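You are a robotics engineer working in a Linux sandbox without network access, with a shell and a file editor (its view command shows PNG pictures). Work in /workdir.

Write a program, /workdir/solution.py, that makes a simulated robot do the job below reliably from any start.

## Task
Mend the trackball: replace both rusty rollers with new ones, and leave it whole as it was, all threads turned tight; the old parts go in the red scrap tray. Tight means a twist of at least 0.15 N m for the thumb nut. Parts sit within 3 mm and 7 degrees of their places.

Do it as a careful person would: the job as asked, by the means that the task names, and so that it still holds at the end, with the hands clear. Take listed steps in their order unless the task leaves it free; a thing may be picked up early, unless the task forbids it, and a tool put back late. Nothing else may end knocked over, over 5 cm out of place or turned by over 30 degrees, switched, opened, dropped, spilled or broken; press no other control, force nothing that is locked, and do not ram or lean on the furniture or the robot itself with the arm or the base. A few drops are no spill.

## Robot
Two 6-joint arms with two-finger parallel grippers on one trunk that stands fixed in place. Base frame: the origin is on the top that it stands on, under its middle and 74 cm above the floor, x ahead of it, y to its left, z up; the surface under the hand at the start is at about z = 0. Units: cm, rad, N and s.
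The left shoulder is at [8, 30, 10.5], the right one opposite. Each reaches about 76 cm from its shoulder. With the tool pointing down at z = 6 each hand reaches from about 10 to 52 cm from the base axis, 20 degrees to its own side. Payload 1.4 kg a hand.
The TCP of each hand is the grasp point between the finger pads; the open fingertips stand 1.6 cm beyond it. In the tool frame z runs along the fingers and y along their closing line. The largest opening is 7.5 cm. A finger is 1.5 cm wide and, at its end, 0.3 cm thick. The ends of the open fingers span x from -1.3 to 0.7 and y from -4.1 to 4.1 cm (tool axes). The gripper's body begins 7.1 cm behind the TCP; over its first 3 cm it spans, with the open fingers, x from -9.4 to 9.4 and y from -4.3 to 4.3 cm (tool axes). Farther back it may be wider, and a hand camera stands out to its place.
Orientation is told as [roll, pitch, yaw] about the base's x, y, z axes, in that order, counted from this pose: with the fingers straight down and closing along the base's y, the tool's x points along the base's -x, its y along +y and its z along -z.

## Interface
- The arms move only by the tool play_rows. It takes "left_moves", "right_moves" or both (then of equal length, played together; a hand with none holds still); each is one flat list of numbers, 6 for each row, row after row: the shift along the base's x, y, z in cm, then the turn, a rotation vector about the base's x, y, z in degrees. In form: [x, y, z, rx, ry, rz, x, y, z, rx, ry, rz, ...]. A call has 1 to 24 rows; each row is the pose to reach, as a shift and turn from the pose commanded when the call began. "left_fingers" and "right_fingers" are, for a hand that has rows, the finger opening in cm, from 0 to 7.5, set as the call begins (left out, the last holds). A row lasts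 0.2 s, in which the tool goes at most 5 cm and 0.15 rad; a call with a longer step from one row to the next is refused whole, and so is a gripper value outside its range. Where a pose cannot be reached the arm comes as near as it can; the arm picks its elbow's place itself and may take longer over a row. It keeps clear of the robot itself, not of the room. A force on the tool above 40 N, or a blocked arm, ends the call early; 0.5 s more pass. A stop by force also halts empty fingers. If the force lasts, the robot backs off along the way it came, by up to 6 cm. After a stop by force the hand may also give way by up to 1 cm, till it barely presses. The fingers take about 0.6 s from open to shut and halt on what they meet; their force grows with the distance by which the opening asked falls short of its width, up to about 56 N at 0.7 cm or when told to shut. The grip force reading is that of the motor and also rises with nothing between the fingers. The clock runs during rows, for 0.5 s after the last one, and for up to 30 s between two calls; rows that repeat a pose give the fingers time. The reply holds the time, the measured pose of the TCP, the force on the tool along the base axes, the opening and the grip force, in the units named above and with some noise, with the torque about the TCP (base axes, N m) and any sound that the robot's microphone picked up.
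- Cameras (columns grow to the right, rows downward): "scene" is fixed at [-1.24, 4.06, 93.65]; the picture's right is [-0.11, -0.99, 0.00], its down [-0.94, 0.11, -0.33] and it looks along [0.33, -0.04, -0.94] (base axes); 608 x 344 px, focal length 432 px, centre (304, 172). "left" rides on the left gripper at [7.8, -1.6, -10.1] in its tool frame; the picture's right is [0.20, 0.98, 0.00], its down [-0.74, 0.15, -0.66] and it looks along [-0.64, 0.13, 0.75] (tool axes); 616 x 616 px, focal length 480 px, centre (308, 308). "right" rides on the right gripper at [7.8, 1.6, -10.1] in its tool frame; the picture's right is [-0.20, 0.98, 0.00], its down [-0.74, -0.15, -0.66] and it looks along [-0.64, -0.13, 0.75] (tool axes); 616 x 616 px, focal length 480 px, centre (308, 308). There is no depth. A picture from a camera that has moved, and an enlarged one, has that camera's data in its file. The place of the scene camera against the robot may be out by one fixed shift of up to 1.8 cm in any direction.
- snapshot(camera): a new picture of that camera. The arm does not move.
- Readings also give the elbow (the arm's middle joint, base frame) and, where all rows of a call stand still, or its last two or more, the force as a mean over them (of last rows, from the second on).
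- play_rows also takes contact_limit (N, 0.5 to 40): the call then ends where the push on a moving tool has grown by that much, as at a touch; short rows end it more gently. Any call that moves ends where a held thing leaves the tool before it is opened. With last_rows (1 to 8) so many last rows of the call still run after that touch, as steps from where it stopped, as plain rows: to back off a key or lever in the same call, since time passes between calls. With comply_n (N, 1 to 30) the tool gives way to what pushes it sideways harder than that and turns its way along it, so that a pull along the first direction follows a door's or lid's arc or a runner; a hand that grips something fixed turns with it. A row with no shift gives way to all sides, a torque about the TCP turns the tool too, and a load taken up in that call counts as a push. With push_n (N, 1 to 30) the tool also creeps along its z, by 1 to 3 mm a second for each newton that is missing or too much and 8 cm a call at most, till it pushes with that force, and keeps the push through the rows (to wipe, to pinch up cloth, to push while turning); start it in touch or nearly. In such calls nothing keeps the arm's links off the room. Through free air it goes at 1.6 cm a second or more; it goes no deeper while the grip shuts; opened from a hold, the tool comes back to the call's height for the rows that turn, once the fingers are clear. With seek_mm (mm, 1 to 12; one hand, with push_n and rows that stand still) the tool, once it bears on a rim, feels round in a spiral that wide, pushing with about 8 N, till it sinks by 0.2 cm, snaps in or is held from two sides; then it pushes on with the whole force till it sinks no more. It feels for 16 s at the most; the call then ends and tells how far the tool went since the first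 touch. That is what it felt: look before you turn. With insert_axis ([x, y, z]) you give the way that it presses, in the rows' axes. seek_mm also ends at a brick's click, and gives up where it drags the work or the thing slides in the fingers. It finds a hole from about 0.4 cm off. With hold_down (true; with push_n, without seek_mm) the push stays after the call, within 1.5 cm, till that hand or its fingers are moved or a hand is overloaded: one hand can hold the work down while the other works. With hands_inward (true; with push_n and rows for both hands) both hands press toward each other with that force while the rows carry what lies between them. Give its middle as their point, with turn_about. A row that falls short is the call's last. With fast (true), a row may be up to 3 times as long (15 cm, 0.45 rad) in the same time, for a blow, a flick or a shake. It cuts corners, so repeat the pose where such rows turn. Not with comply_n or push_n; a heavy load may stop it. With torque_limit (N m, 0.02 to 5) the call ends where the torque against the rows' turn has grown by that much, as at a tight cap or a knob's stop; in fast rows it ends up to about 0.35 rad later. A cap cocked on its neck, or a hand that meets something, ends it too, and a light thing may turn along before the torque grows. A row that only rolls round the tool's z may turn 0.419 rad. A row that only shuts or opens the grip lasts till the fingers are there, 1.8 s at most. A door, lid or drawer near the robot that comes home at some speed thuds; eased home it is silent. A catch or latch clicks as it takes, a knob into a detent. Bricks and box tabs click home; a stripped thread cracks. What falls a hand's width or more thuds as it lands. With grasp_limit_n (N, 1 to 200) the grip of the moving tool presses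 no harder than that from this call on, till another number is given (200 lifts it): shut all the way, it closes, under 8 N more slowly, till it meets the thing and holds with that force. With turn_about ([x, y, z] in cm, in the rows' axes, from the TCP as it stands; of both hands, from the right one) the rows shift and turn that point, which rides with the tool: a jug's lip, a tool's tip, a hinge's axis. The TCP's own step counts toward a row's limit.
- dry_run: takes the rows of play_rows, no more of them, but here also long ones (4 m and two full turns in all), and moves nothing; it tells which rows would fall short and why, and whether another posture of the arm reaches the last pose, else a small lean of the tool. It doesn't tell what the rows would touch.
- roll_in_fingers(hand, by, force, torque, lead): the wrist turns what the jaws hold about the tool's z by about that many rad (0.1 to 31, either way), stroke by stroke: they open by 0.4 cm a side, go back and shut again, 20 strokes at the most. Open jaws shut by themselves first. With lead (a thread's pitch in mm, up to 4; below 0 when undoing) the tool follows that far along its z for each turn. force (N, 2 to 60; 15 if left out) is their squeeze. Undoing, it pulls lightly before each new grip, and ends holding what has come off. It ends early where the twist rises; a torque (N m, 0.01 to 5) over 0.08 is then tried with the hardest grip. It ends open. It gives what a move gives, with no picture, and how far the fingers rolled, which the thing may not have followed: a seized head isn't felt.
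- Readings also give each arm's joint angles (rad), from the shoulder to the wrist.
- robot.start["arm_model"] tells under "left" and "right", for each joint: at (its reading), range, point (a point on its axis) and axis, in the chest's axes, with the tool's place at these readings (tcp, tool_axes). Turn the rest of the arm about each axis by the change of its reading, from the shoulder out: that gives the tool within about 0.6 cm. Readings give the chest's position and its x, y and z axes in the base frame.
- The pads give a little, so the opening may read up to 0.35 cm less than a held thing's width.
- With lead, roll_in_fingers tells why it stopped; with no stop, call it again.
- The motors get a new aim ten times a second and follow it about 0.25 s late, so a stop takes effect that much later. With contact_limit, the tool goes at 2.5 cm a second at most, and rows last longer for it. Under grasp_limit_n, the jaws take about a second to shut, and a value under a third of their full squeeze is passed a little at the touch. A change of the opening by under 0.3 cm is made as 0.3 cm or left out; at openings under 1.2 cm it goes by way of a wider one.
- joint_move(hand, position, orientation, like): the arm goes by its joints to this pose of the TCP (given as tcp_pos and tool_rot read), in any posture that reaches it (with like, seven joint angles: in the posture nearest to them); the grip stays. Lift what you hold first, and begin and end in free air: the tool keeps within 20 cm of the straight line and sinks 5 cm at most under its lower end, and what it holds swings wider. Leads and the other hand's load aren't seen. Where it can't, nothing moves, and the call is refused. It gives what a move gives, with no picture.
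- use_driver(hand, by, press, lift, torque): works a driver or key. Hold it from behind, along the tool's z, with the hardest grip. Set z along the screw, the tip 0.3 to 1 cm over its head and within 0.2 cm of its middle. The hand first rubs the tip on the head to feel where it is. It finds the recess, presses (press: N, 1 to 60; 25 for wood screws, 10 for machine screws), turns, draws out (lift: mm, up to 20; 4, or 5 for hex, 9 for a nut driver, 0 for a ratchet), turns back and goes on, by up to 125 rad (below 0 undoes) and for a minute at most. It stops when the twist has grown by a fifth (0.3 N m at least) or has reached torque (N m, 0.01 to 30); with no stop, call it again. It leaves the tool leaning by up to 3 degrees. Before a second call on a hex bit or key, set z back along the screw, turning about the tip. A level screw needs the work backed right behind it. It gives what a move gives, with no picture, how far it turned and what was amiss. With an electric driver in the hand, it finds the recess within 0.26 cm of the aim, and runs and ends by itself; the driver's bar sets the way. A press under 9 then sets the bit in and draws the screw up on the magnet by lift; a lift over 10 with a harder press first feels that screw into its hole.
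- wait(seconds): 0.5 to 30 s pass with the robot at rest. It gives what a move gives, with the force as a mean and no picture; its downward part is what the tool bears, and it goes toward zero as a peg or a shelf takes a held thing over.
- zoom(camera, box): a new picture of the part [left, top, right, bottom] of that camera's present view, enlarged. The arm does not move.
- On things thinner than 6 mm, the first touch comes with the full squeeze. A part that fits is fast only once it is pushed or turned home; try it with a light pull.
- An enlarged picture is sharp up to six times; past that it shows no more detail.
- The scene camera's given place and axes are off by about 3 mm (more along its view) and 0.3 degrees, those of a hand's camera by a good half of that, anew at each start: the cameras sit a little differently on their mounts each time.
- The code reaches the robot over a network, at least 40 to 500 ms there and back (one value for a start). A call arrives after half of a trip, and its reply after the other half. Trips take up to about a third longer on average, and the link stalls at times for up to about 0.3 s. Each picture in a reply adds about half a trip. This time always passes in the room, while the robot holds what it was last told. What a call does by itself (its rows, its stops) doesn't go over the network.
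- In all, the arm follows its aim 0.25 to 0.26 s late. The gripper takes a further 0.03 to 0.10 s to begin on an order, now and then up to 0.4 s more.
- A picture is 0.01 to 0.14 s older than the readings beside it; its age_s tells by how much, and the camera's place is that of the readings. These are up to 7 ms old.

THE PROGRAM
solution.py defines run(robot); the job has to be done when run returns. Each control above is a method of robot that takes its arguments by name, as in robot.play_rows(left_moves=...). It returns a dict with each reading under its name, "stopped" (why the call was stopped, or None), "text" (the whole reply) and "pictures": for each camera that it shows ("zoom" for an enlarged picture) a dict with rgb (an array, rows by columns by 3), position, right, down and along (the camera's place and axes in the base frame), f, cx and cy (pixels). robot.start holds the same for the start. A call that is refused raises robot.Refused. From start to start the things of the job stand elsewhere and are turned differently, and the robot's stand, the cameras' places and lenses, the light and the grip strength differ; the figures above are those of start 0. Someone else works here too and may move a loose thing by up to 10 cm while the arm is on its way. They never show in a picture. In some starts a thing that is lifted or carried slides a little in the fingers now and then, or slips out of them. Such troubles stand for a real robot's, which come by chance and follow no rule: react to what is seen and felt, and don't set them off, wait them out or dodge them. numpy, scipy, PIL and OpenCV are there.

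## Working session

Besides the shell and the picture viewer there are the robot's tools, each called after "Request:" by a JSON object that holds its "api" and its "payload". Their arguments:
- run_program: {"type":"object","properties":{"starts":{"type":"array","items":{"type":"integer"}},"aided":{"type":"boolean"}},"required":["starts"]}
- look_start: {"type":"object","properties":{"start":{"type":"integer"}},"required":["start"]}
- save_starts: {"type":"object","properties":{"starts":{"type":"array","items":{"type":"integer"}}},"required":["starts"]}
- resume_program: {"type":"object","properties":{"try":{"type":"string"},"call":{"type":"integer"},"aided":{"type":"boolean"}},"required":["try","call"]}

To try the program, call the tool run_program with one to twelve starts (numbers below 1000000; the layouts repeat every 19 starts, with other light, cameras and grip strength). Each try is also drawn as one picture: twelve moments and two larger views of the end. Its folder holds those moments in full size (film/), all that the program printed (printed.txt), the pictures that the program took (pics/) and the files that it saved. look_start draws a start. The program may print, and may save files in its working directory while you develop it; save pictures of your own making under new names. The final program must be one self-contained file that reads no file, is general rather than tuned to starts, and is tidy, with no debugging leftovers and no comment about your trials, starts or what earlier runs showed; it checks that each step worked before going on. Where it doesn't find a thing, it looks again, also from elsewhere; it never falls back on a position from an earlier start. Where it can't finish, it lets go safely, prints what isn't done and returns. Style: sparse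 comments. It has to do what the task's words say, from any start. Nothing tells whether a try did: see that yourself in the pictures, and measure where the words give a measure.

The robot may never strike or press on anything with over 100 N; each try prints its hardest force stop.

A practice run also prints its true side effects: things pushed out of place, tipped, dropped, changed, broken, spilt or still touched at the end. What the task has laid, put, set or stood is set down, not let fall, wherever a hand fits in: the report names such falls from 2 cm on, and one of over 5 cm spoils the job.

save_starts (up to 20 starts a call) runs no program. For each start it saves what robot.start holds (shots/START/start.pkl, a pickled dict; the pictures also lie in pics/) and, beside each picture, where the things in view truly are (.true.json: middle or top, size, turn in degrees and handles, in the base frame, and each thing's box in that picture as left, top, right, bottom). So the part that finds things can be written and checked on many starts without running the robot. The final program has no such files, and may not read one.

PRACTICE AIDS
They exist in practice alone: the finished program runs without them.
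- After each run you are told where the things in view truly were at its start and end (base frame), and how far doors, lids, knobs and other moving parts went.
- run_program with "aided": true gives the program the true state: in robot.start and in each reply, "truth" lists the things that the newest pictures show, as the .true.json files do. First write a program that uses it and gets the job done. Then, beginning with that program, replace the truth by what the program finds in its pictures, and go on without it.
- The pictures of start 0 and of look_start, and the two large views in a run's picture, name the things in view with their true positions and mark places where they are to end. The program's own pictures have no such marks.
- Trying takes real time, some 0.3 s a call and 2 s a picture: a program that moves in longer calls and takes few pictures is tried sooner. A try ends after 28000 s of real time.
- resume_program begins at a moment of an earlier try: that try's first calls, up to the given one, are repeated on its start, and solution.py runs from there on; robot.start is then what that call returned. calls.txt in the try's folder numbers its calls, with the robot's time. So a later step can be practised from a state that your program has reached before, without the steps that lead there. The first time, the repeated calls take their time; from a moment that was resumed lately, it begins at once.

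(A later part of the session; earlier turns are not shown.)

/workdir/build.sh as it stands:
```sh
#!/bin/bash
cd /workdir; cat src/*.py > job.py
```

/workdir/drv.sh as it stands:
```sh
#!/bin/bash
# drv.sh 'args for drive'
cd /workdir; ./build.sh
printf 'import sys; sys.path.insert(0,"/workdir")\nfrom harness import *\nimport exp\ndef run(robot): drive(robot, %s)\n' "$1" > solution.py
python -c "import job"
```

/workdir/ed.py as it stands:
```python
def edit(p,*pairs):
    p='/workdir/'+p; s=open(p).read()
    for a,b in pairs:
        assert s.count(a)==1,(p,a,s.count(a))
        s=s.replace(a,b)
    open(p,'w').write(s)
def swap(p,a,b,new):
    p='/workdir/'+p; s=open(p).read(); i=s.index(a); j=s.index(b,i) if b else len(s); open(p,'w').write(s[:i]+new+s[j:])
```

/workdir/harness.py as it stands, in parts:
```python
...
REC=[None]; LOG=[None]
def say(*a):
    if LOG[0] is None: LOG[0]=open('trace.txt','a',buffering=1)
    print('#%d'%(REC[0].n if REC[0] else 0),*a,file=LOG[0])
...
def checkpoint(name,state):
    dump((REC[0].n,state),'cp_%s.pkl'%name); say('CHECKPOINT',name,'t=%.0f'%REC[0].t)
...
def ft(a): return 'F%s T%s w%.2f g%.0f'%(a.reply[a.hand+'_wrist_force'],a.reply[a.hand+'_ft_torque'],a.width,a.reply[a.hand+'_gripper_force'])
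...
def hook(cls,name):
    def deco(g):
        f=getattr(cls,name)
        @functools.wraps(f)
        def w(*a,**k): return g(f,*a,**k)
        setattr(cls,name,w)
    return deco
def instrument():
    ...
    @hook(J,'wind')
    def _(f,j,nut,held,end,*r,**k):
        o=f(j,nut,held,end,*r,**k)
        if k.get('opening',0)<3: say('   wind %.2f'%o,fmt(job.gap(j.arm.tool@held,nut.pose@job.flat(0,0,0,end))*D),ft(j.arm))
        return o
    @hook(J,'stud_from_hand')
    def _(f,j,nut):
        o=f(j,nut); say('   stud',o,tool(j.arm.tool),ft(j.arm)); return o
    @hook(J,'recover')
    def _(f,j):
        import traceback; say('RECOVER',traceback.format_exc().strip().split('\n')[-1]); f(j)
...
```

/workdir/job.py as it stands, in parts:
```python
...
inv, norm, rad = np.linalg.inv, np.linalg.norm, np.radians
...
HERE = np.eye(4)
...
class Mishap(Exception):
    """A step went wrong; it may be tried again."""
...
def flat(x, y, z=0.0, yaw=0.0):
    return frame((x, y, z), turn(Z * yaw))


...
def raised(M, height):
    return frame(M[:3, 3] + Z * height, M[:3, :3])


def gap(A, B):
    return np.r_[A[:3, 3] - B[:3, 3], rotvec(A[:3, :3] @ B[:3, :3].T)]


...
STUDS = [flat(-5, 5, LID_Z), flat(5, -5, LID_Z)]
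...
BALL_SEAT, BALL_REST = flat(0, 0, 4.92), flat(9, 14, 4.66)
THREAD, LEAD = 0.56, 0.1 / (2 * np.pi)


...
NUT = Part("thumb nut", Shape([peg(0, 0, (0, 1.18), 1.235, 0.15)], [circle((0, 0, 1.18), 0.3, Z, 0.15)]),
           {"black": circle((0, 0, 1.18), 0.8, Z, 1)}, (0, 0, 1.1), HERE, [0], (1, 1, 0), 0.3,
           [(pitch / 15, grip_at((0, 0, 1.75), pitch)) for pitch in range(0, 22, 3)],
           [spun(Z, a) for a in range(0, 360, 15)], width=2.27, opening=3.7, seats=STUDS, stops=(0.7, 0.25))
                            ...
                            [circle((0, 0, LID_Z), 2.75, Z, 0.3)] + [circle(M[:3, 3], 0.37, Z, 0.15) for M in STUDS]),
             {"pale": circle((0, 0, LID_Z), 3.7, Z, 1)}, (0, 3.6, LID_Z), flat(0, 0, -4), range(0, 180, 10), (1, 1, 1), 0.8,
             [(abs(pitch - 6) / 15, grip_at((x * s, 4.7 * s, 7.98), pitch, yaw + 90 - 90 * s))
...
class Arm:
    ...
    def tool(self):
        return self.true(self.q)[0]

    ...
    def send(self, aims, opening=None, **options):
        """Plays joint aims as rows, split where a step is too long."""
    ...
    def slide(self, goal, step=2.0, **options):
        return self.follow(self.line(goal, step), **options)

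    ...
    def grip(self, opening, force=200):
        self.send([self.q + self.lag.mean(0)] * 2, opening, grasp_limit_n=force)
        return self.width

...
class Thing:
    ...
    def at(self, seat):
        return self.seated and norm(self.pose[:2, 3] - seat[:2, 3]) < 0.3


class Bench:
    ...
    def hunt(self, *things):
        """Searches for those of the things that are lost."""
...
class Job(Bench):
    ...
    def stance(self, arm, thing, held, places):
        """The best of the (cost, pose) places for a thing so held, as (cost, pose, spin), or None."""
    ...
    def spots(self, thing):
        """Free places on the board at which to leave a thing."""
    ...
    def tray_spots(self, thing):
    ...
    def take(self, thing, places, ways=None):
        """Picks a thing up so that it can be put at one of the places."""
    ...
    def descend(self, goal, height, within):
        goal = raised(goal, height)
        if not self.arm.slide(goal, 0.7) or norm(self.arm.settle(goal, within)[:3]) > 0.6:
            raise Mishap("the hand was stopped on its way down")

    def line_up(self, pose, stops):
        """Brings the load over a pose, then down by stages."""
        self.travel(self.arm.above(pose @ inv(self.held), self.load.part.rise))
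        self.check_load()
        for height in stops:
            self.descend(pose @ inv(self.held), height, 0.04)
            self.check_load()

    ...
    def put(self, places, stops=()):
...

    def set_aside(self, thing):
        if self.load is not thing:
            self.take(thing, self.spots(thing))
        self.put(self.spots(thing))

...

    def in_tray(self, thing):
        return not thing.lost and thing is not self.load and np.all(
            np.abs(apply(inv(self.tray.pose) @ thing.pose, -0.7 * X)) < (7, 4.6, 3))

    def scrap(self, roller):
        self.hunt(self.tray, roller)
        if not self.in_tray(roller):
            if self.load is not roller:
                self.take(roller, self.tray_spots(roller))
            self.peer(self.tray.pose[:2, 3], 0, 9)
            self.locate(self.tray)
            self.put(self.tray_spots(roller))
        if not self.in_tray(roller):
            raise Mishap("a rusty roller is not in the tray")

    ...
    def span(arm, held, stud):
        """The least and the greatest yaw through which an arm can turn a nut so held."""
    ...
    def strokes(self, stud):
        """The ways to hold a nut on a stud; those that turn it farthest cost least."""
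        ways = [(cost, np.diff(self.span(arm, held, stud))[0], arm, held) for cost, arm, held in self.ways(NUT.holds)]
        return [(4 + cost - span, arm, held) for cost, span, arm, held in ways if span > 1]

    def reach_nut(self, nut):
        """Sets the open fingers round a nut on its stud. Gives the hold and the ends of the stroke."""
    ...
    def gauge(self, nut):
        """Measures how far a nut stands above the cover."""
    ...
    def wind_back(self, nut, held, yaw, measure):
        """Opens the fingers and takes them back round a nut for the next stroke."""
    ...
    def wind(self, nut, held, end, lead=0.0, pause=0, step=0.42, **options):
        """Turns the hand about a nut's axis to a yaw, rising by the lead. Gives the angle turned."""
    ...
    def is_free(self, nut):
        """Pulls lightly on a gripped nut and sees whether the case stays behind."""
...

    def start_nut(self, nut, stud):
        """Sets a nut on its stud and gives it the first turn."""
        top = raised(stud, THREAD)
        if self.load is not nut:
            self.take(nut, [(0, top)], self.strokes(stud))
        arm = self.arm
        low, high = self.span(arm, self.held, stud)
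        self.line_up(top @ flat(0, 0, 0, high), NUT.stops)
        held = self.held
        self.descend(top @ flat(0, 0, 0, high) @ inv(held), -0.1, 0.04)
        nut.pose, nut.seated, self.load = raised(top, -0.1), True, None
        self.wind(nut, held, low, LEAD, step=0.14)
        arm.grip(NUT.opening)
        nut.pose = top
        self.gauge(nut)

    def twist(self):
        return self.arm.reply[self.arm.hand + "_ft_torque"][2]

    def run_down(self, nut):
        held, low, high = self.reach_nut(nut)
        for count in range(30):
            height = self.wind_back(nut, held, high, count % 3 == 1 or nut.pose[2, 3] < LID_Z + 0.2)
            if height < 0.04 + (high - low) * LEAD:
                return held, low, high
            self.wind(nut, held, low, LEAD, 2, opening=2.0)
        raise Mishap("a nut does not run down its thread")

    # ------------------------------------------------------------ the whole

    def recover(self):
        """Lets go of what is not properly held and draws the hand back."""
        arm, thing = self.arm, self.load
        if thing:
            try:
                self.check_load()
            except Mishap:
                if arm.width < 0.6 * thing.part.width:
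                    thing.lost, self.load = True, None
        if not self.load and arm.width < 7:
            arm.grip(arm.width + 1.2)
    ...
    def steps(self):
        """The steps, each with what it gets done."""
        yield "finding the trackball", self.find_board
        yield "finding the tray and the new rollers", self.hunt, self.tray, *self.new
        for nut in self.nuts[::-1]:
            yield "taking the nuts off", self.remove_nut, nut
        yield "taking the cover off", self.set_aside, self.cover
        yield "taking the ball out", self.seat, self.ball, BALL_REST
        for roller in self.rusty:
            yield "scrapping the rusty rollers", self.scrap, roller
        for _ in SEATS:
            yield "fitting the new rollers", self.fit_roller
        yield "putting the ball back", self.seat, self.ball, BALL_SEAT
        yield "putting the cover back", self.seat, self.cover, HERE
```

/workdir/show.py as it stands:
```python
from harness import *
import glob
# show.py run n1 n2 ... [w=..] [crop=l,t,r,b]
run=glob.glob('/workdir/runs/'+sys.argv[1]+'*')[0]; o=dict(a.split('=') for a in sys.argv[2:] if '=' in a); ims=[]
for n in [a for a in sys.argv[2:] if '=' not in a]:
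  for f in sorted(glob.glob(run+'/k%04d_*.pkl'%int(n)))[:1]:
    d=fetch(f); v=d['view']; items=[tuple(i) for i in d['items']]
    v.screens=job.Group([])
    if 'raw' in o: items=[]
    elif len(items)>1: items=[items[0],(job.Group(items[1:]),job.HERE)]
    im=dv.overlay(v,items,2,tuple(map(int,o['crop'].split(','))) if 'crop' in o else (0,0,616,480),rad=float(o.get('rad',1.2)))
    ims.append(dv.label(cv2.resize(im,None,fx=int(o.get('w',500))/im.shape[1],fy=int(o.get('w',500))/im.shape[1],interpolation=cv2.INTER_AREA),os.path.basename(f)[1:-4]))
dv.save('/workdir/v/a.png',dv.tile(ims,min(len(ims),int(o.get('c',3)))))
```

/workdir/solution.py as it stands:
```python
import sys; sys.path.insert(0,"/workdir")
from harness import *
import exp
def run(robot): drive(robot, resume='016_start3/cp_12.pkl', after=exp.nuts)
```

```bash
cd /workdir && cut -c1-170 runs/017_start3/trace.txt
```

```text
#426 CHECKPOINT 12 t=0
#427   travel left (-4.06 11.92 7.48 y-30 l0) 562.3s
#428   locate thumb nut 0.62/1.00 [-0.03 0.01 0.02 0.8 1.3 -0.0] (-4.08 12.03 1.40 y0)  case 0.45/170[-0.03 -0.02 0.10 -0.1 -0.1 0.0] ar -
#433    settle z5.15 [0.07 0.08 0.16] -> [-0.03 -0.05 0.17 -0.1 -0.1 -0.1] n4 F[-4.6, 2.1, -0.8] T[-0.02, 0.03, 0.02] w3.73 g0
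#434   locate thumb nut 0.63/1.00 [-0.01 0.03 0.04 0.7 1.1 0.0] (-4.05 12.04 1.41 y0)  case 0.46/111[-0.02 -0.02 0.02 -0.0 0.0 -0.0] ar -
#438    settle z3.66 [0.10 0.05 -0.01] -> [-0.02 0.07 -0.13 0.1 0.3 -0.0] n3 F[1.6, -1.1, -0.6] T[-0.05, 0.03, -0.03] w3.73 g0
#439   locate thumb nut 0.62/1.00 [-0.02 0.01 0.02 0.5 0.5 -0.0] (-4.05 12.04 1.41 y0)  case 0.46/115[0.02 0.03 0.01 0.0 -0.0 0.0] ar -
#442    settle z3.16 [-0.01 0.09 -0.04] -> [-0.01 0.02 0.04 -0.0 0.1 -0.0] n2 F[-3.7, 1.7, 0.1] T[-0.03, 0.06, -0.02] w3.73 g0
#443    grip (0, 30) (-4.06 12.01 3.13 y-30 l0) F[3.2, -1.6, 0.4] T[-0.03, 0.07, -0.01] w2.33 g26
#446   load thumb nut 0.48/0.58 [-0.01 -0.06 0.08 -0.0 0.3 0.0] (-4.01 12.01 3.88 y-30) w2.33 case 0.51/116[-0.01 -0.00 0.01 -0.0 0.0 -0.0] ar -
#446 span -2.6218143080822274 1.1781856919177733
#447   travel left (-4.91 5.16 11.24 y68 l0) 5.5s
#448   load thumb nut 0.47/0.58 [-0.01 -0.01 0.02 -0.1 0.8 0.0] (-4.86 5.23 9.44 y68) w2.33 case 0.62/204[0.03 0.07 -0.01 0.1 -0.1 0.1] ar 0.76/169[-0.00 -0.00 0.01 0.1 -
#453    settle z9.38 [0.02 -0.07 0.03] -> [0.01 -0.02 0.01 0.3 -0.1 0.2] n4 F[3.1, -1.3, -0.5] T[-0.03, 0.08, 0.0] w2.33 g26
#454   load thumb nut 0.46/0.58 [-0.00 -0.00 0.00 -0.0 0.2 0.0] (-5.00 5.02 7.55 y67) w2.33 case 0.60/205[0.04 0.08 -0.01 0.1 -0.0 0.1] ar 0.76/151[-0.00 -0.00 0.02 -0.0 
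#460    settle z8.94 [-0.11 -0.07 0.03] -> [0.06 0.03 0.00 0.2 -0.4 0.1] n5 F[-0.1, -0.8, 0.4] T[-0.02, -0.07, -0.02] w2.33 g25
#461   load thumb nut 0.52/0.58 [0.00 -0.00 0.00 -0.0 -0.1 0.0] (-5.06 4.92 7.14 y67) w2.33 case 0.58/208[0.01 -0.01 -0.04 0.0 0.1 -0.0] ar 0.76/150[-0.00 -0.01 0.02 -0.0
#461 CHECKPOINT a t=593
#462 press 0 (-4.93 5.05 6.91 y68) F[3.1, -2.3, 1.8] T[0.0, 0.05, 0.0] w2.33 g25
#463 press -0.1 (-4.99 4.98 6.67 y68) F[2.1, -1.6, 3.5] T[0.05, -0.02, 0.0] w2.35 g26
#464 press -0.2 (-4.94 5.04 6.71 y67) F[3.3, -3.3, 2.8] T[0.18, 0.21, 0.02] w2.35 g26
#465 press -0.3 (-4.98 4.96 6.68 y67) F[-4.6, 4.6, -1.3] T[-0.03, -0.14, -0.06] w2.35 g26
#466   load thumb nut 0.54/0.59 [-0.03 -0.00 0.00 -0.1 0.7 0.0] (-4.94 4.99 6.74 y67) w2.35 case 0.53/188[0.05 0.01 0.04 -0.0 -0.1 0.0] ar 0.76/147[-0.00 0.00 0.00 0.0 0.
#467    wind -0.94 [-0.06 -0.13 0.04 -0.4 0.3 0.4] F[-4.3, 3.1, -2.0] T[0.27, 0.08, 0.09] w2.35 g25
#468    stud [-0.08  0.01  1.96] (-5.10 4.91 8.54 y13 l1) F[-4.3, 3.1, -2.0] T[0.27, 0.08, 0.09] w2.35 g25
#468 stud [-0.08  0.01  1.96]
#469    wind -0.95 [-0.11 -0.17 0.07 -0.4 0.3 0.1] F[-3.3, 4.4, -3.4] T[-0.08, 0.01, 0.06] w2.35 g26
#470    stud [0.38 0.25 1.7 ] (-5.07 4.93 8.54 y-41 l1) F[-3.3, 4.4, -3.4] T[-0.08, 0.01, 0.06] w2.35 g26
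#470 stud [0.38 0.25 1.7 ]
#471    wind -0.94 [-0.09 -0.18 0.09 -0.7 0.2 0.6] F[2.9, -4.1, 1.7] T[-0.05, -0.15, 0.08] w2.35 g25
#472    stud [ 0.09 -0.02  1.94] (-4.99 4.89 8.53 y-95 l2) F[2.9, -4.1, 1.7] T[-0.05, -0.15, 0.08] w2.35 g25
#472 stud [ 0.09 -0.02  1.94]
#473    wind -0.95 [-0.01 -0.07 0.11 -0.6 0.1 0.5] F[3.2, -3.9, 0.9] T[-0.1, 0.07, 0.08] w2.35 g25
#474    stud [ 0.08 -0.1   1.92] (-4.89 4.88 8.54 y-150 l2) F[3.2, -3.9, 0.9] T[-0.1, 0.07, 0.08] w2.35 g25
#474 stud [ 0.08 -0.1   1.92]
#475    stud [ 0.07 -0.09  1.68] (-4.89 4.88 8.55 y-150 l2) F[3.2, -3.9, 0.9] T[-0.1, 0.07, 0.08] w2.35 g25
#479    stud [ 0.06 -0.09  1.72] (-4.95 4.98 8.57 y-150 l2) F[-1.3, 1.0, -7.1] T[0.0, -0.03, 0.07] w2.35 g26
#480 free False
#481    grip (3.7,) (-4.96 4.96 8.51 y-150 l2) F[-0.3, -0.5, 0.2] T[0.03, -0.02, 0.01] w3.75 g0
#482   gauge 0.560 -> 0.565 case 0.48/232[-0.08 -0.03 -0.07 0.1 0.1 -0.2] ar 0.60/118[0.00 -0.00 0.00 0.0 -0.1 0.2]
#483   travel left (-4.95 4.94 11.08 y-41 l0) 6.5s
#484   gauge 0.565 -> 0.507 case 0.50/356[-0.05 -0.09 0.02 -0.1 -0.0 -0.3] ar 0.65/181[-0.00 0.00 -0.00 0.1 -0.0 0.1]
#485    settle z9.76 [-0.00 0.01 -0.02] -> [-0.00 0.01 -0.02 0.1 -0.1 0.0] n0 F[0.6, -1.6, 2.2] T[0.02, 0.06, -0.04] w3.75 g0
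#486    settle z8.56 [0.02 0.12 -0.08] -> [0.02 0.12 -0.08 0.1 -0.1 -0.1] n0 F[-0.1, -0.3, 1.8] T[-0.01, 0.07, -0.08] w3.75 g0
#487    settle z8.56 [0.09 -0.03 -0.11] -> [0.09 -0.03 -0.11 -0.0 -0.0 0.4] n0 F[5.0, -2.1, 2.0] T[0.03, 0.07, -0.06] w3.75 g0
#488    wind -3.79 [-0.01 -0.09 0.13 -0.7 0.5 0.4] F[1.4, -0.7, 0.8] T[-0.11, -0.01, 0.11] w2.27 g33
#490   gauge 0.447 -> 0.329 case 0.55/212[0.02 0.07 -0.06 0.1 0.1 -0.2] ar 0.72/98[-0.01 -0.01 0.02 0.0 -0.0 -0.0]
#491    settle z8.38 [0.06 0.07 -0.12] -> [0.08 0.03 0.05 0.2 -0.1 0.1] n1 F[-0.1, -0.7, 1.5] T[0.05, 0.0, -0.05] w3.67 g0
#492    wind -3.79 [0.05 -0.04 0.06 -0.2 -0.0 0.7] F[0.5, -1.0, 0.2] T[-0.24, -0.01, 0.12] w2.20 g23
#494    settle z8.32 [0.11 0.08 -0.03] -> [-0.02 0.08 -0.02 0.0 0.2 0.2] n1 F[-1.9, -0.4, 0.0] T[0.02, 0.06, 0.05] w3.70 g0
#495    wind -3.79 [0.00 -0.12 0.08 -0.5 -0.1 0.5] F[4.5, -2.9, 3.0] T[-0.07, 0.11, 0.06] w2.20 g26
#496    settle z8.26 [-0.04 -0.05 0.03] -> [-0.04 -0.05 0.03 -0.0 0.0 0.5] n0 F[5.6, -3.2, 1.4] T[0.08, -0.02, -0.06] w3.70 g0
#497    wind -3.79 [-0.10 -0.14 -0.03 -0.7 0.2 0.2] F[3.8, -3.9, 1.5] T[-0.02, 0.11, 0.09] w2.25 g27
#499   gauge 0.148 -> 0.141 case 0.55/210[-0.01 0.04 -0.07 0.1 0.1 -0.2] ar 0.71/93[-0.01 -0.02 0.02 0.0 -0.1 -0.0]
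#499    settle z8.19 [-0.00 0.08 -0.06] -> [-0.00 0.08 -0.06 -0.2 0.1 0.7] n0 F[5.4, -3.5, 0.1] T[-0.05, 0.08, -0.07] w3.65 g0
#500    wind -3.78 [-0.02 -0.11 0.13 -0.7 0.0 0.5] F[1.5, -0.7, 2.0] T[-0.18, -0.01, 0.08] w2.30 g35
#502   gauge 0.081 -> 0.085 case 0.53/210[-0.02 0.01 -0.06 0.1 0.1 -0.1] ar 0.67/93[-0.01 -0.02 0.03 0.0 -0.1 -0.0]
#502    settle z8.13 [0.04 0.05 0.04] -> [0.04 0.05 0.04 -0.1 0.2 0.6] n0 F[-0.6, -0.2, -0.1] T[-0.02, 0.02, -0.08] w3.70 g0
#502 CHECKPOINT b t=655
#503    grip (0, 9) (-5.05 4.94 8.08 y67 l0) F[-3.1, 1.8, -0.5] T[-0.02, -0.05, 0.04] w2.38 g10
#504    wind -0.46 [-0.12 -0.10 -0.04 -0.4 0.5 0.2] F[-4.6, 2.2, -0.1] T[0.13, 0.05, 0.13] w2.38 g10
#505    wind -0.48 [-0.14 -0.04 -0.06 0.1 0.7 0.2] F[-6.1, 3.4, 0.2] T[0.0, 0.02, 0.11] w2.38 g10
#506    wind -0.47 [-0.14 -0.05 -0.06 -0.1 0.4 0.3] F[-6.8, 5.5, -0.4] T[-0.09, -0.02, 0.06] w2.38 g10
#507    wind -0.48 [-0.11 -0.05 -0.04 0.0 0.5 0.2] F[-3.0, 2.7, -0.6] T[0.02, -0.07, 0.11] w2.38 g10
#508    wind -0.48 [-0.08 -0.11 0.02 -0.3 0.1 0.2] F[5.7, -5.2, 1.5] T[0.02, 0.12, 0.01] w2.38 g10
#509    wind -0.48 [-0.04 -0.06 0.02 -0.2 -0.0 0.2] F[3.1, -3.6, 1.6] T[0.0, -0.16, 0.09] w2.38 g9
#510    wind -0.48 [-0.04 -0.10 0.01 -0.4 -0.0 0.1] F[4.6, -5.6, 2.1] T[0.03, 0.04, 0.08] w2.38 g10
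#511    wind -0.47 [0.08 0.01 0.01 -0.4 -0.1 0.1] F[4.3, -5.3, 1.6] T[0.02, 0.13, 0.07] w2.38 g10
#513   gauge 0.085 -> 0.017 case 0.50/209[0.03 0.09 -0.07 0.2 0.1 0.1] ar 0.67/98[-0.01 -0.02 0.02 0.0 -0.0 -0.0]
#514    settle z8.07 [0.16 0.03 0.02] -> [0.02 0.07 0.00 0.2 0.1 0.0] n1 F[1.0, -1.4, 0.0] T[0.09, -0.02, 0.03] w3.67 g0
#515    grip (0, 9) (-5.10 4.87 8.05 y67 l0) F[-3.8, 2.8, -0.4] T[0.02, -0.01, -0.08] w2.35 g15
#516    wind -0.47 [-0.14 -0.09 -0.00 0.1 0.6 0.0] F[-3.9, 1.9, -0.5] T[0.07, -0.07, 0.11] w2.33 g11
#517    wind -0.47 [-0.12 -0.08 -0.00 -0.2 0.4 0.4] F[-4.8, 2.9, 0.6] T[0.07, 0.05, 0.09] w2.30 g9
#518    wind -0.47 [-0.06 -0.09 0.01 -0.1 0.1 0.6] F[-3.8, 2.6, -0.8] T[0.06, 0.04, 0.08] w2.25 g7
#519    wind -0.48 [-0.03 -0.08 -0.01 -0.4 -0.0 0.4] F[-4.2, 4.4, 0.2] T[-0.01, -0.02, 0.11] w2.25 g7
#520    wind -0.47 [-0.04 -0.13 0.04 -0.6 -0.0 0.6] F[0.4, 0.1, -0.2] T[-0.04, -0.14, 0.11] w2.25 g6
#521    wind -0.48 [-0.06 -0.15 0.07 -0.4 0.2 0.2] F[2.3, -2.5, 1.6] T[-0.09, -0.01, 0.11] w2.25 g6
#522    wind -0.47 [-0.09 -0.18 0.07 -0.5 0.3 0.3] F[3.3, -2.8, 1.5] T[-0.07, -0.03, 0.08] w2.25 g6
#523    wind -0.48 [-0.02 -0.04 0.03 -0.4 -0.1 -0.1] F[4.4, -4.9, 1.0] T[0.04, 0.13, 0.06] w2.25 g6
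#525   gauge 0.017 -> -0.032 case 0.55/213[-0.02 0.03 -0.04 0.1 0.1 -0.0] ar 0.69/91[-0.01 -0.01 0.02 0.0 -0.0 -0.0]
#526    settle z8.02 [0.06 0.09 -0.03] -> [0.09 0.01 0.09 0.0 -0.1 0.2] n1 F[2.5, -1.4, 1.2] T[0.01, 0.0, -0.02] w3.75 g0
#527    grip (0, 9) (-5.09 4.91 7.94 y67 l0) F[-3.8, 1.5, -0.7] T[-0.02, 0.01, 0.0] w2.33 g5
#528    wind -0.47 [-0.16 -0.08 -0.06 -0.3 0.3 0.2] F[-4.2, 2.6, 0.5] T[0.14, 0.03, 0.1] w2.30 g12
#529    wind -0.47 [-0.21 -0.06 -0.08 0.0 0.7 0.3] F[-6.1, 3.9, 0.4] T[0.08, 0.01, 0.11] w2.27 g12
#530    wind -0.47 [-0.19 0.03 -0.07 -0.0 0.7 0.6] F[-3.0, 1.7, -0.5] T[0.12, -0.04, 0.12] w2.27 g12
#531    wind -0.48 [-0.17 0.04 -0.05 0.0 0.5 0.2] F[-1.2, 1.4, -0.7] T[-0.03, 0.03, 0.08] w2.27 g11
#532    wind -0.47 [-0.10 0.03 -0.01 -0.4 -0.1 0.3] F[5.3, -5.4, 3.2] T[-0.05, 0.1, 0.1] w2.27 g11
#533    wind -0.47 [-0.04 0.01 0.02 -0.1 -0.0 0.7] F[3.7, -2.6, 0.5] T[-0.05, -0.02, 0.09] w2.25 g10
#534    wind -0.48 [0.00 -0.01 -0.01 -0.1 0.1 0.3] F[2.0, -2.4, 0.2] T[-0.04, -0.13, 0.08] w2.25 g11
#535    wind -0.48 [0.16 0.04 0.03 -0.3 -0.4 0.0] F[4.8, -5.3, 2.3] T[-0.02, 0.15, 0.1] w2.25 g9
#537   gauge -0.032 -> -0.090 case 0.48/210[-0.00 0.01 -0.05 0.1 0.0 -0.3] ar 0.69/93[-0.01 -0.01 0.02 0.0 -0.1 -0.0]
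#538    settle z7.96 [0.27 0.14 -0.07] -> [0.01 0.10 -0.04 0.0 0.3 -0.1] n1 F[2.7, -3.3, 0.6] T[-0.03, 0.11, -0.06] w3.75 g0
```

```bash
cd /workdir && cat > exp.py <<'E'
from harness import *
from job import *
def nuts(j):
    nut,stud=j.nuts[0],STUDS[0]; arm=j.arm
    held=NUT.holds[0][1]; low,high=j.span(arm,held,stud)
    for n in range(6):
        arm.grip(0,9)
        for k in range(1,4):
            j.wind(nut, held, high+(low-high)*k/3, 0, step=0.14)
        j.wind_back(nut, held, high, True)
    checkpoint('c',(12,j))
    arm.grip(0,200)
    for k in range(40):
        aim=arm.aim.copy(); aim[5]-=0.02*arm.axes[5,2]
        arm.send([aim]); say('tighten',k,'%.3f %.3f'%(arm.aim[5],arm.q[5]),ft(arm))
        if abs(j.twist())>0.7: break
    j.wind_back(nut, held, high, True)
E
./drv.sh "resume='017_start3/cp_b.pkl', after=exp.nuts"
```

```text
(no output)
```

Request:
{"api": "resume_program", "payload": {"try": "017_start3", "call": 76}}

```text
start 3: the program ran to its end; ended at 122 s after 4 calls; force stops 0; side effects: track nut1 is still touched; picture: runs/018_start3/film.png
truly, at the start (base frame, cm): new roller middle [23.8, 1.6, 2.4], turned 78.0 degrees; new roller middle [25.5, -26.7, 2.4], turned -58.0 degrees; ball middle [36.3, 2.6, 4.9], turned -90.0 degrees; trackball cover middle [36.3, 2.6, 5.7], turned -90.0 degrees; thumb nut middle [31.3, 7.6, 6.9], turned -90.0 degrees; thumb nut middle [41.3, -2.4, 6.9], turned -90.0 degrees; red scrap tray top [44.8, -20.4, 1.8], turned 90.0 degrees; scrap tray middle [44.8, -20.4, 2.7], turned -90.0 degrees; trackball base middle [36.3, 2.6, 4.2], turned -90.0 degrees; trackball project board middle [36.3, 2.6, 1.6], turned -90.0 degrees; patch lead middle [25.5, 52.5, 0.3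]; phono plug middle [34.8, 57.3, 0.6], turned -90.0 degrees; trackball leaflet middle [62.4, 3.5, 13.3], turned -91.0 degrees; phono plug middle [34.8, 61.5, 0.6], turned -90.0 degrees; patch lead middle [25.5, 59.4, 0.3]
truly, at the end (base frame, cm): new roller middle [23.8, 1.6, 2.4], turned 78.0 degrees; ball middle [36.3, 2.6, 4.9], turned -90.0 degrees; trackball cover middle [36.3, 2.6, 5.7], turned -90.0 degrees; thumb nut middle [31.3, 7.6, 6.9], turned -90.0 degrees; thumb nut middle [42.8, -1.2, 10.1], turned 162.0 degrees; red scrap tray top [44.8, -20.4, 1.8], turned 90.0 degrees; trackball base middle [36.3, 2.6, 4.2], turned -90.0 degrees; trackball project board middle [36.3, 2.6, 1.6], turned -90.0 degrees; trackball leaflet middle [62.4, 3.5, 13.3], turned -91.0 degrees; scrap tray middle [44.8, -20.4, 2.7], turned -90.0 degrees; patch lead middle [25.5, 52.5, 0.3]; monitor plug middle [35.1, 50.3, 0.6], turned -90.0 degrees; monitor plug middle [35.1, 54.5, 0.6], turned -90.0 degrees; phono plug middle [34.8, 57.3, 0.6], turned -90.0 degrees; patch lead middle [25.5, 59.4, 0.3]; phono plug middle [34.8, 61.5, 0.6], turned -90.0 degrees
2, in call
    r=f(**kw); s.t=r.get('time',s.t)
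           ~~~~~~~~~~~~^^
Refused: row 4 steps farther than a row can; nothing moved

end step 11 calls 506 sim 122 wall 7 cpu 1
```

Request:
{"api": "resume_program", "payload": {"try": "017_start3", "call": 502}}

```text
start 3: the program ran to its end; ended at 761 s after 74 calls; force stops 0; side effects: none; picture: runs/019_start3/film.png
truly, at the start (base frame, cm): new roller middle [23.8, 1.6, 2.4], turned 78.0 degrees; new roller middle [25.5, -26.7, 2.4], turned -58.0 degrees; ball middle [36.3, 2.6, 4.9], turned -90.0 degrees; trackball cover middle [36.3, 2.6, 5.7], turned -90.0 degrees; thumb nut middle [31.3, 7.6, 6.9], turned -90.0 degrees; thumb nut middle [41.3, -2.4, 6.9], turned -90.0 degrees; red scrap tray top [44.8, -20.4, 1.8], turned 90.0 degrees; scrap tray middle [44.8, -20.4, 2.7], turned -90.0 degrees; trackball base middle [36.3, 2.6, 4.2], turned -90.0 degrees; trackball project board middle [36.3, 2.6, 1.6], turned -90.0 degrees; patch lead middle [25.5, 52.5, 0.3]; phono plug middle [34.8, 57.3, 0.6], turned -90.0 degrees; trackball leaflet middle [62.4, 3.5, 13.3], turned -91.0 degrees; phono plug middle [34.8, 61.5, 0.6], turned -90.0 degrees; patch lead middle [25.5, 59.4, 0.3]
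truly, at the end (base frame, cm): new roller middle [35.6, 6.0, 3.6], turned 179.0 degrees; ball middle [36.3, 2.7, 4.9], turned -90.0 degrees; trackball cover middle [36.3, 2.6, 5.7], turned -92.0 degrees; thumb nut middle [31.3, 7.7, 6.9], turned 33.0 degrees; thumb nut middle [36.2, -9.4, 2.0], turned 69.0 degrees; rusty roller middle [44.8, -23.6, 2.8], turned 179.0 degrees; rusty roller middle [44.9, -17.5, 2.9], turned 178.0 degrees; red scrap tray top [44.8, -20.4, 1.8], turned 90.0 degrees; trackball base middle [36.3, 2.6, 4.2], turned -91.0 degrees; trackball project board middle [36.3, 2.6, 1.6], turned -90.0 degrees; scrap tray middle [44.8, -20.4, 2.7], turned -90.0 degrees; trackball leaflet middle [62.4, 3.5, 13.3], turned -91.0 degrees; monitor plug middle [35.1, 50.3, 0.6], turned -90.0 degrees
end step 11 calls 576 sim 761 wall 167 cpu 4
```

```bash
cd /workdir && cut -c1-150 runs/019_start3/trace.txt; python show.py 019_start3 $(grep gauge runs/019_start3/trace.txt | sed 's/#\([0-9]*\).*/\1/' | sed -n '1p;4p;7p' | tr '\n' ' ') w=420
```

```text
#502 CHECKPOINT 12 t=0
#503    grip (0, 9) (-5.04 4.98 8.06 y67 l0) F[-2.8, 2.0, -1.2] T[-0.02, -0.04, 0.01] w2.52 g0
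#504    wind -1.25 [-0.18 -0.09 -0.04 -0.3 0.5 0.5] F[-5.0, 3.3, -0.1] T[0.08, -0.03, 0.1] w2.38 g10
#505    wind -1.27 [-0.06 -0.05 0.01 -0.3 0.1 0.3] F[4.3, -4.8, 1.4] T[0.03, 0.03, 0.09] w2.38 g10
#506    wind -1.27 [0.06 0.01 -0.01 -0.3 -0.0 0.4] F[2.1, -1.7, 0.3] T[-0.12, -0.02, 0.09] w2.38 g10
#508   gauge 0.085 -> 0.017 case 0.51/210[-0.01 0.04 -0.07 0.1 0.1 -0.0] ar 0.68/94[-0.01 -0.02 0.03 0.0 -0.1 -0.0]
#509    settle z8.07 [0.10 0.07 -0.08] -> [-0.02 0.00 -0.03 -0.1 0.2 0.2] n1 F[-2.3, 0.6, -0.6] T[-0.03, 0.0, 0.03] w3.67 g0
#510    grip (0, 9) (-5.11 4.90 8.10 y67 l0) F[2.5, -1.5, 1.3] T[-0.01, 0.08, -0.02] w2.35 g14
#511    wind -1.25 [-0.12 -0.11 0.03 -0.5 0.3 0.6] F[-3.4, 2.2, -0.8] T[0.16, 0.07, 0.09] w2.30 g11
#512    wind -1.27 [-0.02 -0.24 0.12 -0.7 -0.1 0.3] F[4.6, -4.0, 2.0] T[-0.05, 0.04, 0.05] w2.23 g7
#513    wind -1.26 [-0.11 -0.13 0.07 -0.5 0.2 0.5] F[0.3, -0.4, 0.7] T[-0.08, 0.02, 0.05] w2.25 g7
#515   gauge 0.017 -> -0.039 case 0.52/209[0.02 0.04 -0.07 0.1 0.1 0.0] ar 0.69/90[-0.01 -0.02 0.03 0.0 -0.0 -0.0]
#515    settle z8.01 [0.04 0.00 -0.14] -> [0.04 0.00 -0.14 -0.2 0.2 0.5] n0 F[4.8, -3.0, 0.8] T[0.01, 0.09, -0.05] w3.75 g0
#516    grip (0, 9) (-5.02 5.03 8.11 y67 l0) F[-2.5, 0.3, -0.7] T[0.02, -0.12, -0.02] w2.30 g15
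#517    wind -1.25 [-0.10 -0.09 0.11 -0.5 0.3 0.2] F[-5.7, 4.2, -0.8] T[0.14, -0.05, 0.1] w2.30 g12
#518    wind -1.26 [-0.05 -0.15 0.14 -0.9 -0.4 0.4] F[0.1, 0.8, 0.4] T[-0.07, 0.12, 0.09] w2.27 g12
#519    wind -1.27 [-0.00 -0.07 0.14 -0.5 -0.2 0.3] F[0.3, -1.1, 0.5] T[-0.13, 0.05, 0.1] w2.27 g11
#521   gauge -0.039 -> -0.105 case 0.49/212[0.01 0.03 -0.05 0.1 0.1 -0.1] ar 0.67/91[-0.01 -0.02 0.02 0.0 -0.1 -0.0]
#523    settle z7.95 [0.12 0.06 0.01] -> [0.01 0.08 0.03 0.3 0.1 0.1] n2 F[5.0, -3.6, 0.4] T[-0.03, 0.09, -0.02] w3.67 g0
#524    grip (0, 9) (-5.10 4.90 7.92 y67 l0) F[-0.6, 0.6, 1.3] T[0.07, 0.14, 0.0] w2.45 g2
#525    wind -1.26 [0.18 -0.08 0.03 -0.0 -0.4 0.2] F[-4.9, 3.9, 0.1] T[-0.06, 0.01, 0.12] w2.20 g10
#526 !! play_rows stopped in row 10 (left hand): the held thing left the tool; the commanded pose is now the measured one stopped in row 10 (left hand
#526    wind -1.25 [0.50 -1.99 0.09 -4.7 -1.1 1.0] F[-0.3, -0.1, -0.5] T[-0.07, 0.0, -0.01] w0.00 g0
#527    wind -1.31 [-0.34 -1.62 0.10 -3.8 -0.1 -1.4] F[1.0, -7.1, 1.8] T[-0.05, 0.07, 0.01] w0.00 g0
#529   gauge -0.105 -> -0.014 case 0.56/203[-0.03 0.07 -0.07 0.2 0.1 0.1] ar 0.71/100[-0.01 -0.01 0.02 -0.0 -0.1 -0.1]
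#532    settle z8.04 [0.18 -0.33 -0.03] -> [-0.03 -0.14 -0.04 0.2 -0.0 0.1] n3 F[0.0, 0.4, -1.2] T[-0.01, -0.07, 0.03] w3.70 g0
#533    grip (0, 9) (-4.92 5.31 8.13 y67 l0) F[1.3, -0.8, -0.8] T[0.05, -0.09, 0.0] w2.40 g0
#534    wind -1.25 [0.83 -0.08 0.16 -0.5 -1.7 0.9] F[-3.3, 3.5, 0.5] T[-0.04, 0.03, 0.11] w2.10 g7
#535 !! play_rows stopped in row 4 (left hand): the held thing left the tool; the commanded pose is now the measured one stopped in row 4 (left hand):
#535    wind -0.45 [1.32 -0.94 0.14 -3.3 -1.6 47.5] F[0.4, 1.2, 0.2] T[-0.05, 0.02, 0.01] w0.40 g1
#536    wind -2.11 [0.50 -1.36 0.23 -2.9 -1.4 -0.8] F[4.7, -7.1, -0.2] T[-0.03, 0.11, 0.08] w0.00 g36
#538   gauge -0.014 -> -0.019 case 0.60/206[-0.04 0.00 -0.05 0.1 0.1 -0.1] ar 0.70/93[-0.01 -0.01 0.02 0.0 -0.1 -0.0]
#538    settle z8.03 [-0.02 -0.03 -0.08] -> [-0.02 -0.03 -0.08 -0.6 0.1 0.4] n0 F[3.9, -3.1, 1.5] T[0.09, 0.04, -0.07] w3.70 g0
#539    grip (0, 9) (-5.05 5.09 8.14 y67 l1) F[1.1, -2.2, 0.0] T[0.01, -0.09, 0.04] w2.35 g8
#540    wind -1.25 [0.70 -0.12 0.15 -0.6 -1.4 0.7] F[0.2, 1.4, -0.3] T[0.06, 0.01, 0.08] w2.25 g5
#541 !! play_rows stopped in row 9 (left hand): the held thing left the tool; the commanded pose is now the measured one stopped in row 9 (left hand):
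#541    wind -1.12 [0.52 -1.91 0.03 -4.4 -0.8 9.3] F[0.0, -0.1, -0.1] T[-0.08, 0.02, 0.0] w0.00 g27
#542    wind -1.45 [-0.39 -1.60 0.08 -3.7 -0.0 -1.3] F[-0.3, -7.3, 2.2] T[-0.02, -0.1, 0.06] w0.00 g28
#544   gauge -0.019 -> -0.068 case 0.61/188[-0.12 -0.11 0.07 -0.1 0.0 0.4] ar 0.76/106[-0.01 -0.00 -0.02 0.0 -0.1 0.1]
#547    settle z7.98 [0.08 -0.20 -0.32] -> [0.19 -0.20 -0.11 -0.5 -0.1 0.4] n3 F[-0.3, 0.5, -1.4] T[-0.09, 0.01, -0.03] w3.70 g0
#547 CHECKPOINT c t=738
#548    grip (0, 200) (-5.03 5.31 8.11 y67 l0) F[-1.2, -1.9, 0.9] T[0.09, -0.1, 0.13] w2.25 g60
#549 tighten 0 1.755 1.771 F[-1.0, -2.1, 0.3] T[0.2, 0.2, 0.23] w2.25 g60
#550 tighten 1 1.735 1.766 F[1.9, -3.8, 0.0] T[0.33, 0.29, 0.32] w2.25 g60
#551 tighten 2 1.715 1.747 F[-1.8, -1.2, -0.4] T[0.23, 0.25, 0.37] w2.25 g60
#552 tighten 3 1.695 1.736 F[0.9, -1.8, 0.3] T[0.22, 0.28, 0.4] w2.25 g60
#553 tighten 4 1.675 1.714 F[-0.4, -2.9, -0.9] T[0.31, 0.28, 0.37] w2.25 g60
#554 tighten 5 1.655 1.696 F[-0.7, -2.3, -0.1] T[0.28, 0.28, 0.42] w2.25 g60
#555 tighten 6 1.635 1.683 F[0.7, -1.0, 0.9] T[0.31, 0.4, 0.41] w2.25 g60
#556 tighten 7 1.615 1.664 F[1.3, -2.4, -0.6] T[0.21, 0.36, 0.43] w2.25 g60
#557 tighten 8 1.595 1.648 F[2.8, -3.4, -0.3] T[0.33, 0.46, 0.44] w2.25 g60
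#558 tighten 9 1.575 1.626 F[-2.6, -1.7, 0.2] T[0.37, 0.43, 0.35] w2.25 g60
#559 tighten 10 1.555 1.611 F[0.6, -2.6, -1.0] T[0.25, 0.54, 0.56] w2.25 g60
#560 tighten 11 1.535 1.595 F[-0.4, -2.5, 0.4] T[0.22, 0.51, 0.46] w2.25 g60
#561 tighten 12 1.515 1.576 F[-3.6, -1.4, 0.4] T[0.4, 0.49, 0.57] w2.25 g60
#562 tighten 13 1.495 1.558 F[-0.3, -2.0, 0.4] T[0.38, 0.52, 0.54] w2.25 g60
#563 tighten 14 1.475 1.541 F[-0.8, -0.7, -0.5] T[0.31, 0.5, 0.53] w2.25 g60
#564 tighten 15 1.455 1.525 F[0.4, -3.4, -0.4] T[0.31, 0.52, 0.58] w2.25 g60
#565 tighten 16 1.435 1.505 F[1.7, -4.6, -0.2] T[0.37, 0.53, 0.57] w2.27 g60
#566 tighten 17 1.415 1.484 F[0.2, -2.4, 0.0] T[0.37, 0.48, 0.58] w2.27 g60
#567 tighten 18 1.395 1.466 F[-0.7, -2.4, -1.2] T[0.4, 0.52, 0.59] w2.27 g60
#568 tighten 19 1.375 1.449 F[0.7, -3.6, 0.8] T[0.42, 0.49, 0.56] w2.27 g60
#569 tighten 20 1.355 1.431 F[1.1, -3.6, 0.2] T[0.43, 0.53, 0.58] w2.27 g60
#570 tighten 21 1.335 1.413 F[3.4, -6.8, 0.0] T[0.43, 0.51, 0.64] w2.27 g60
#571 tighten 22 1.315 1.399 F[-2.7, -1.5, -0.6] T[0.31, 0.46, 0.72] w2.27 g60
#573   gauge -0.068 -> -0.065 case 0.58/146[0.04 0.04 0.11 -0.0 -0.2 0.5] ar 0.70/102[0.01 0.02 -0.05 -0.0 0.1 0.1]
#576    settle z7.98 [-0.04 -0.42 -0.34] -> [-0.06 -0.17 -0.15 0.7 -0.4 -0.1] n3 F[-0.6, -0.5, 1.6] T[0.07, -0.01, 0.01] w3.67 g0
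```

View /workdir/v/a.png

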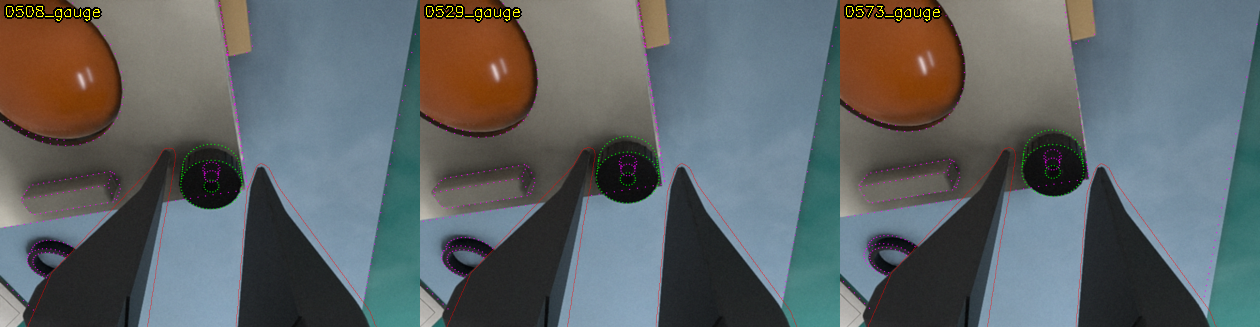

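```bash
cd /workdir && cat > /tmp/e.py <<'E'
import sys; sys.path.insert(0,'/workdir')
from ed import *
edit('src/b_models.py',('flat(0, 0, -4), range(0, 180, 10)','flat(0, 0, -4), range(-90, 90, 10)'),
 ('THREAD, LEAD = 0.56, 0.1 / (2 * np.pi)','THREAD, LEAD = 0.56, 0.1 / (2 * np.pi)\nTIGHT = 0.38  # N m as read: 0.15 for the nut, the wrist\'s own friction, and a margin'))
swap('src/f_job.py','    def set_aside(','    def in_tray(','''    def hold(self, thing, places, ways=None):
        """Sees to it that a thing is in the hand in a way that suits one of the places."""
        if self.load is thing and not self.stance(self.arm, thing, self.held, places):
            self.put(self.spots(thing))
        if self.load is not thing:
            self.take(thing, places, ways)

    def set_aside(self, thing):
        self.hold(thing, self.spots(thing))
        self.put(self.spots(thing))

    def seat(self, thing, seat, ways=None):
        if not thing.at(seat):
            self.hold(thing, [(0, seat)], ways)
            self.put([(0, seat)], thing.part.stops)
        if not thing.at(seat):
            raise Mishap(f"a {thing.part.name} does not sit right")

''')
edit('src/f_job.py',('''            if self.load is not roller:
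                self.take(roller, self.tray_spots(roller))
''','''            self.hold(roller, self.tray_spots(roller))
'''))
swap('src/f_job.py','    def start_nut(','    # ------------------------------------------------------------ the whole','''    def start_nut(self, nut, stud):
        """Presses a nut on its stud and turns it till a light pull shows that the thread has caught."""
        top = raised(stud, THREAD)
        self.hold(nut, [(0, top)], self.strokes(stud))
        arm = self.arm
        for offset in ((0, 0), (0.1, 0), (-0.05, 0.09), (-0.05, -0.09)):
            low, high = self.span(arm, self.held, stud)
            start = top @ flat(*offset, 0, high)
            self.line_up(start, NUT.stops)
            self.descend(start @ inv(self.held), 0, 0.04)
            arm.slide(raised(start @ inv(self.held), -0.25), learn=False)
            nut.pose = top @ flat(*offset, -0.25)
            self.wind(nut, self.held, low, LEAD, step=0.14, torque_limit=0.2)
            nut.pose = raised(top, (low - high) * LEAD)
            if not self.is_free(nut):
                nut.seated, self.load = True, None
                arm.grip(NUT.opening)
                return
            arm.slide(raised(arm.tool, 1.5), 0.7)
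        raise Mishap("a nut does not catch its thread")

    def twist_home(self):
        """Turns a gripped nut on in small steps. True once it holds the wanted twist."""
        arm, twists = self.arm, [0.0]
        step = np.eye(6)[5] * 0.02 * arm.axes[5, 2]
        for count in range(40):
            if arm.q[5] * step[5] < -0.02 * (arm.range[5, 1] - 0.03) or arm.width < 0.85 * NUT.width:
                break
            arm.send([arm.aim - step * (twists[-1] < TIGHT)])
            twists.append(arm.reply[arm.hand + "_ft_torque"][2])
            if min(twists[-2:]) > TIGHT - 0.03:
                return True
            if count > 5 and max(twists[-4:]) < 0.16:
                break
        return False

    def tighten(self, nut):
        held, low, high = self.reach_nut(nut)
        arm = self.arm
        for _ in range(24):
            if self.wind_back(nut, held, high, True) > 0.27:
                self.wind(nut, held, low, LEAD, 2, opening=2.0)
                continue
            arm.grip(0)
            self.wind(nut, held, low + 0.3, LEAD, step=0.06, torque_limit=0.12)
            if arm.reply["stopped"] and self.twist_home():
                arm.grip(0)
                arm.grip(NUT.opening)
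                arm.slide(raised(arm.tool, 2.5), 0.8)
                if self.gauge(nut) > 0.2:
                    raise Mishap("a nut jams above the cover")
                return
        raise Mishap("a nut does not run down its thread")

    def fit_nut(self, nut):
        self.hunt(nut)
        if not nut.seated:
            studs = [stud for stud in STUDS if not any(other.at(stud) for other in self.nuts)]
            self.start_nut(nut, min(studs, key=lambda stud: norm(gap(stud, nut.pose)[:3])))
        self.tighten(nut)

''')
edit('src/f_job.py',('''self.seat, self.cover, HERE
''','''self.seat, self.cover, HERE
        for nut in self.nuts:
            yield "turning the nuts on tight", self.fit_nut, nut
'''))
edit('harness.py',('''    @hook(J,'recover')''','''    @hook(J,'twist_home')
    def _(f,j):
        n=len(REC[0].log); o=f(j); say('   twist_home',o,[l[3][j.arm.hand+'_ft_torque'][2] for l in REC[0].log[n:]],tool(j.arm.tool),ft(j.arm)); return o
    @hook(J,'recover')'''))
E
python /tmp/e.py; cat > exp.py <<'E'
from harness import *
from job import *
def loosen(j):
    for nut in j.nuts[::-1]:
        held,low,high=j.reach_nut(nut); arm=j.arm
        arm.grip(0); T=[]
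        for k in range(45):
            aim=arm.aim.copy(); aim[5]+=0.02*arm.axes[5,2]
            arm.send([aim]); T.append(arm.reply[arm.hand+'_ft_torque'][2])
        say('loosen',T)
        arm.grip(3.7); arm.slide(raised(arm.tool,3))
E
./drv.sh "resume='016_start3/cp_12.pkl', after=exp.loosen"
```

```text
(no output)
```

Request:
{"api": "resume_program", "payload": {"try": "016_start3", "call": 426}}

```text
start 3: the program ran to its end; ended at 1163 s after 387 calls; force stops 0; side effects: none; picture: runs/020_start3/film.png
truly, at the start (base frame, cm): new roller middle [23.8, 1.6, 2.4], turned 78.0 degrees; new roller middle [25.5, -26.7, 2.4], turned -58.0 degrees; ball middle [36.3, 2.6, 4.9], turned -90.0 degrees; trackball cover middle [36.3, 2.6, 5.7], turned -90.0 degrees; thumb nut middle [31.3, 7.6, 6.9], turned -90.0 degrees; thumb nut middle [41.3, -2.4, 6.9], turned -90.0 degrees; red scrap tray top [44.8, -20.4, 1.8], turned 90.0 degrees; scrap tray middle [44.8, -20.4, 2.7], turned -90.0 degrees; trackball base middle [36.3, 2.6, 4.2], turned -90.0 degrees; trackball project board middle [36.3, 2.6, 1.6], turned -90.0 degrees; patch lead middle [25.5, 52.5, 0.3]; phono plug middle [34.8, 57.3, 0.6], turned -90.0 degrees; trackball leaflet middle [62.4, 3.5, 13.3], turned -91.0 degrees; phono plug middle [34.8, 61.5, 0.6], turned -90.0 degrees; patch lead middle [25.5, 59.4, 0.3]
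truly, at the end (base frame, cm): ball middle [36.3, 2.6, 4.9], turned -88.0 degrees; trackball cover middle [36.2, 2.6, 5.7], turned -89.0 degrees; thumb nut middle [31.2, 7.5, 6.9], turned 117.0 degrees; thumb nut middle [41.3, -2.4, 6.9], turned -22.0 degrees; rusty roller middle [44.8, -23.6, 2.8], turned 179.0 degrees; rusty roller middle [44.9, -17.6, 2.9], turned 178.0 degrees; red scrap tray top [44.8, -20.4, 1.8], turned 90.0 degrees; trackball base middle [36.3, 2.6, 4.2], turned -89.0 degrees; trackball project board middle [36.3, 2.6, 1.6], turned -90.0 degrees; scrap tray middle [44.8, -20.4, 2.7], turned -90.0 degrees; trackball leaflet middle [62.4, 3.5, 13.3], turned -91.0 degrees
end step 13 calls 813 sim 1163 wall 1218 cpu 25
```

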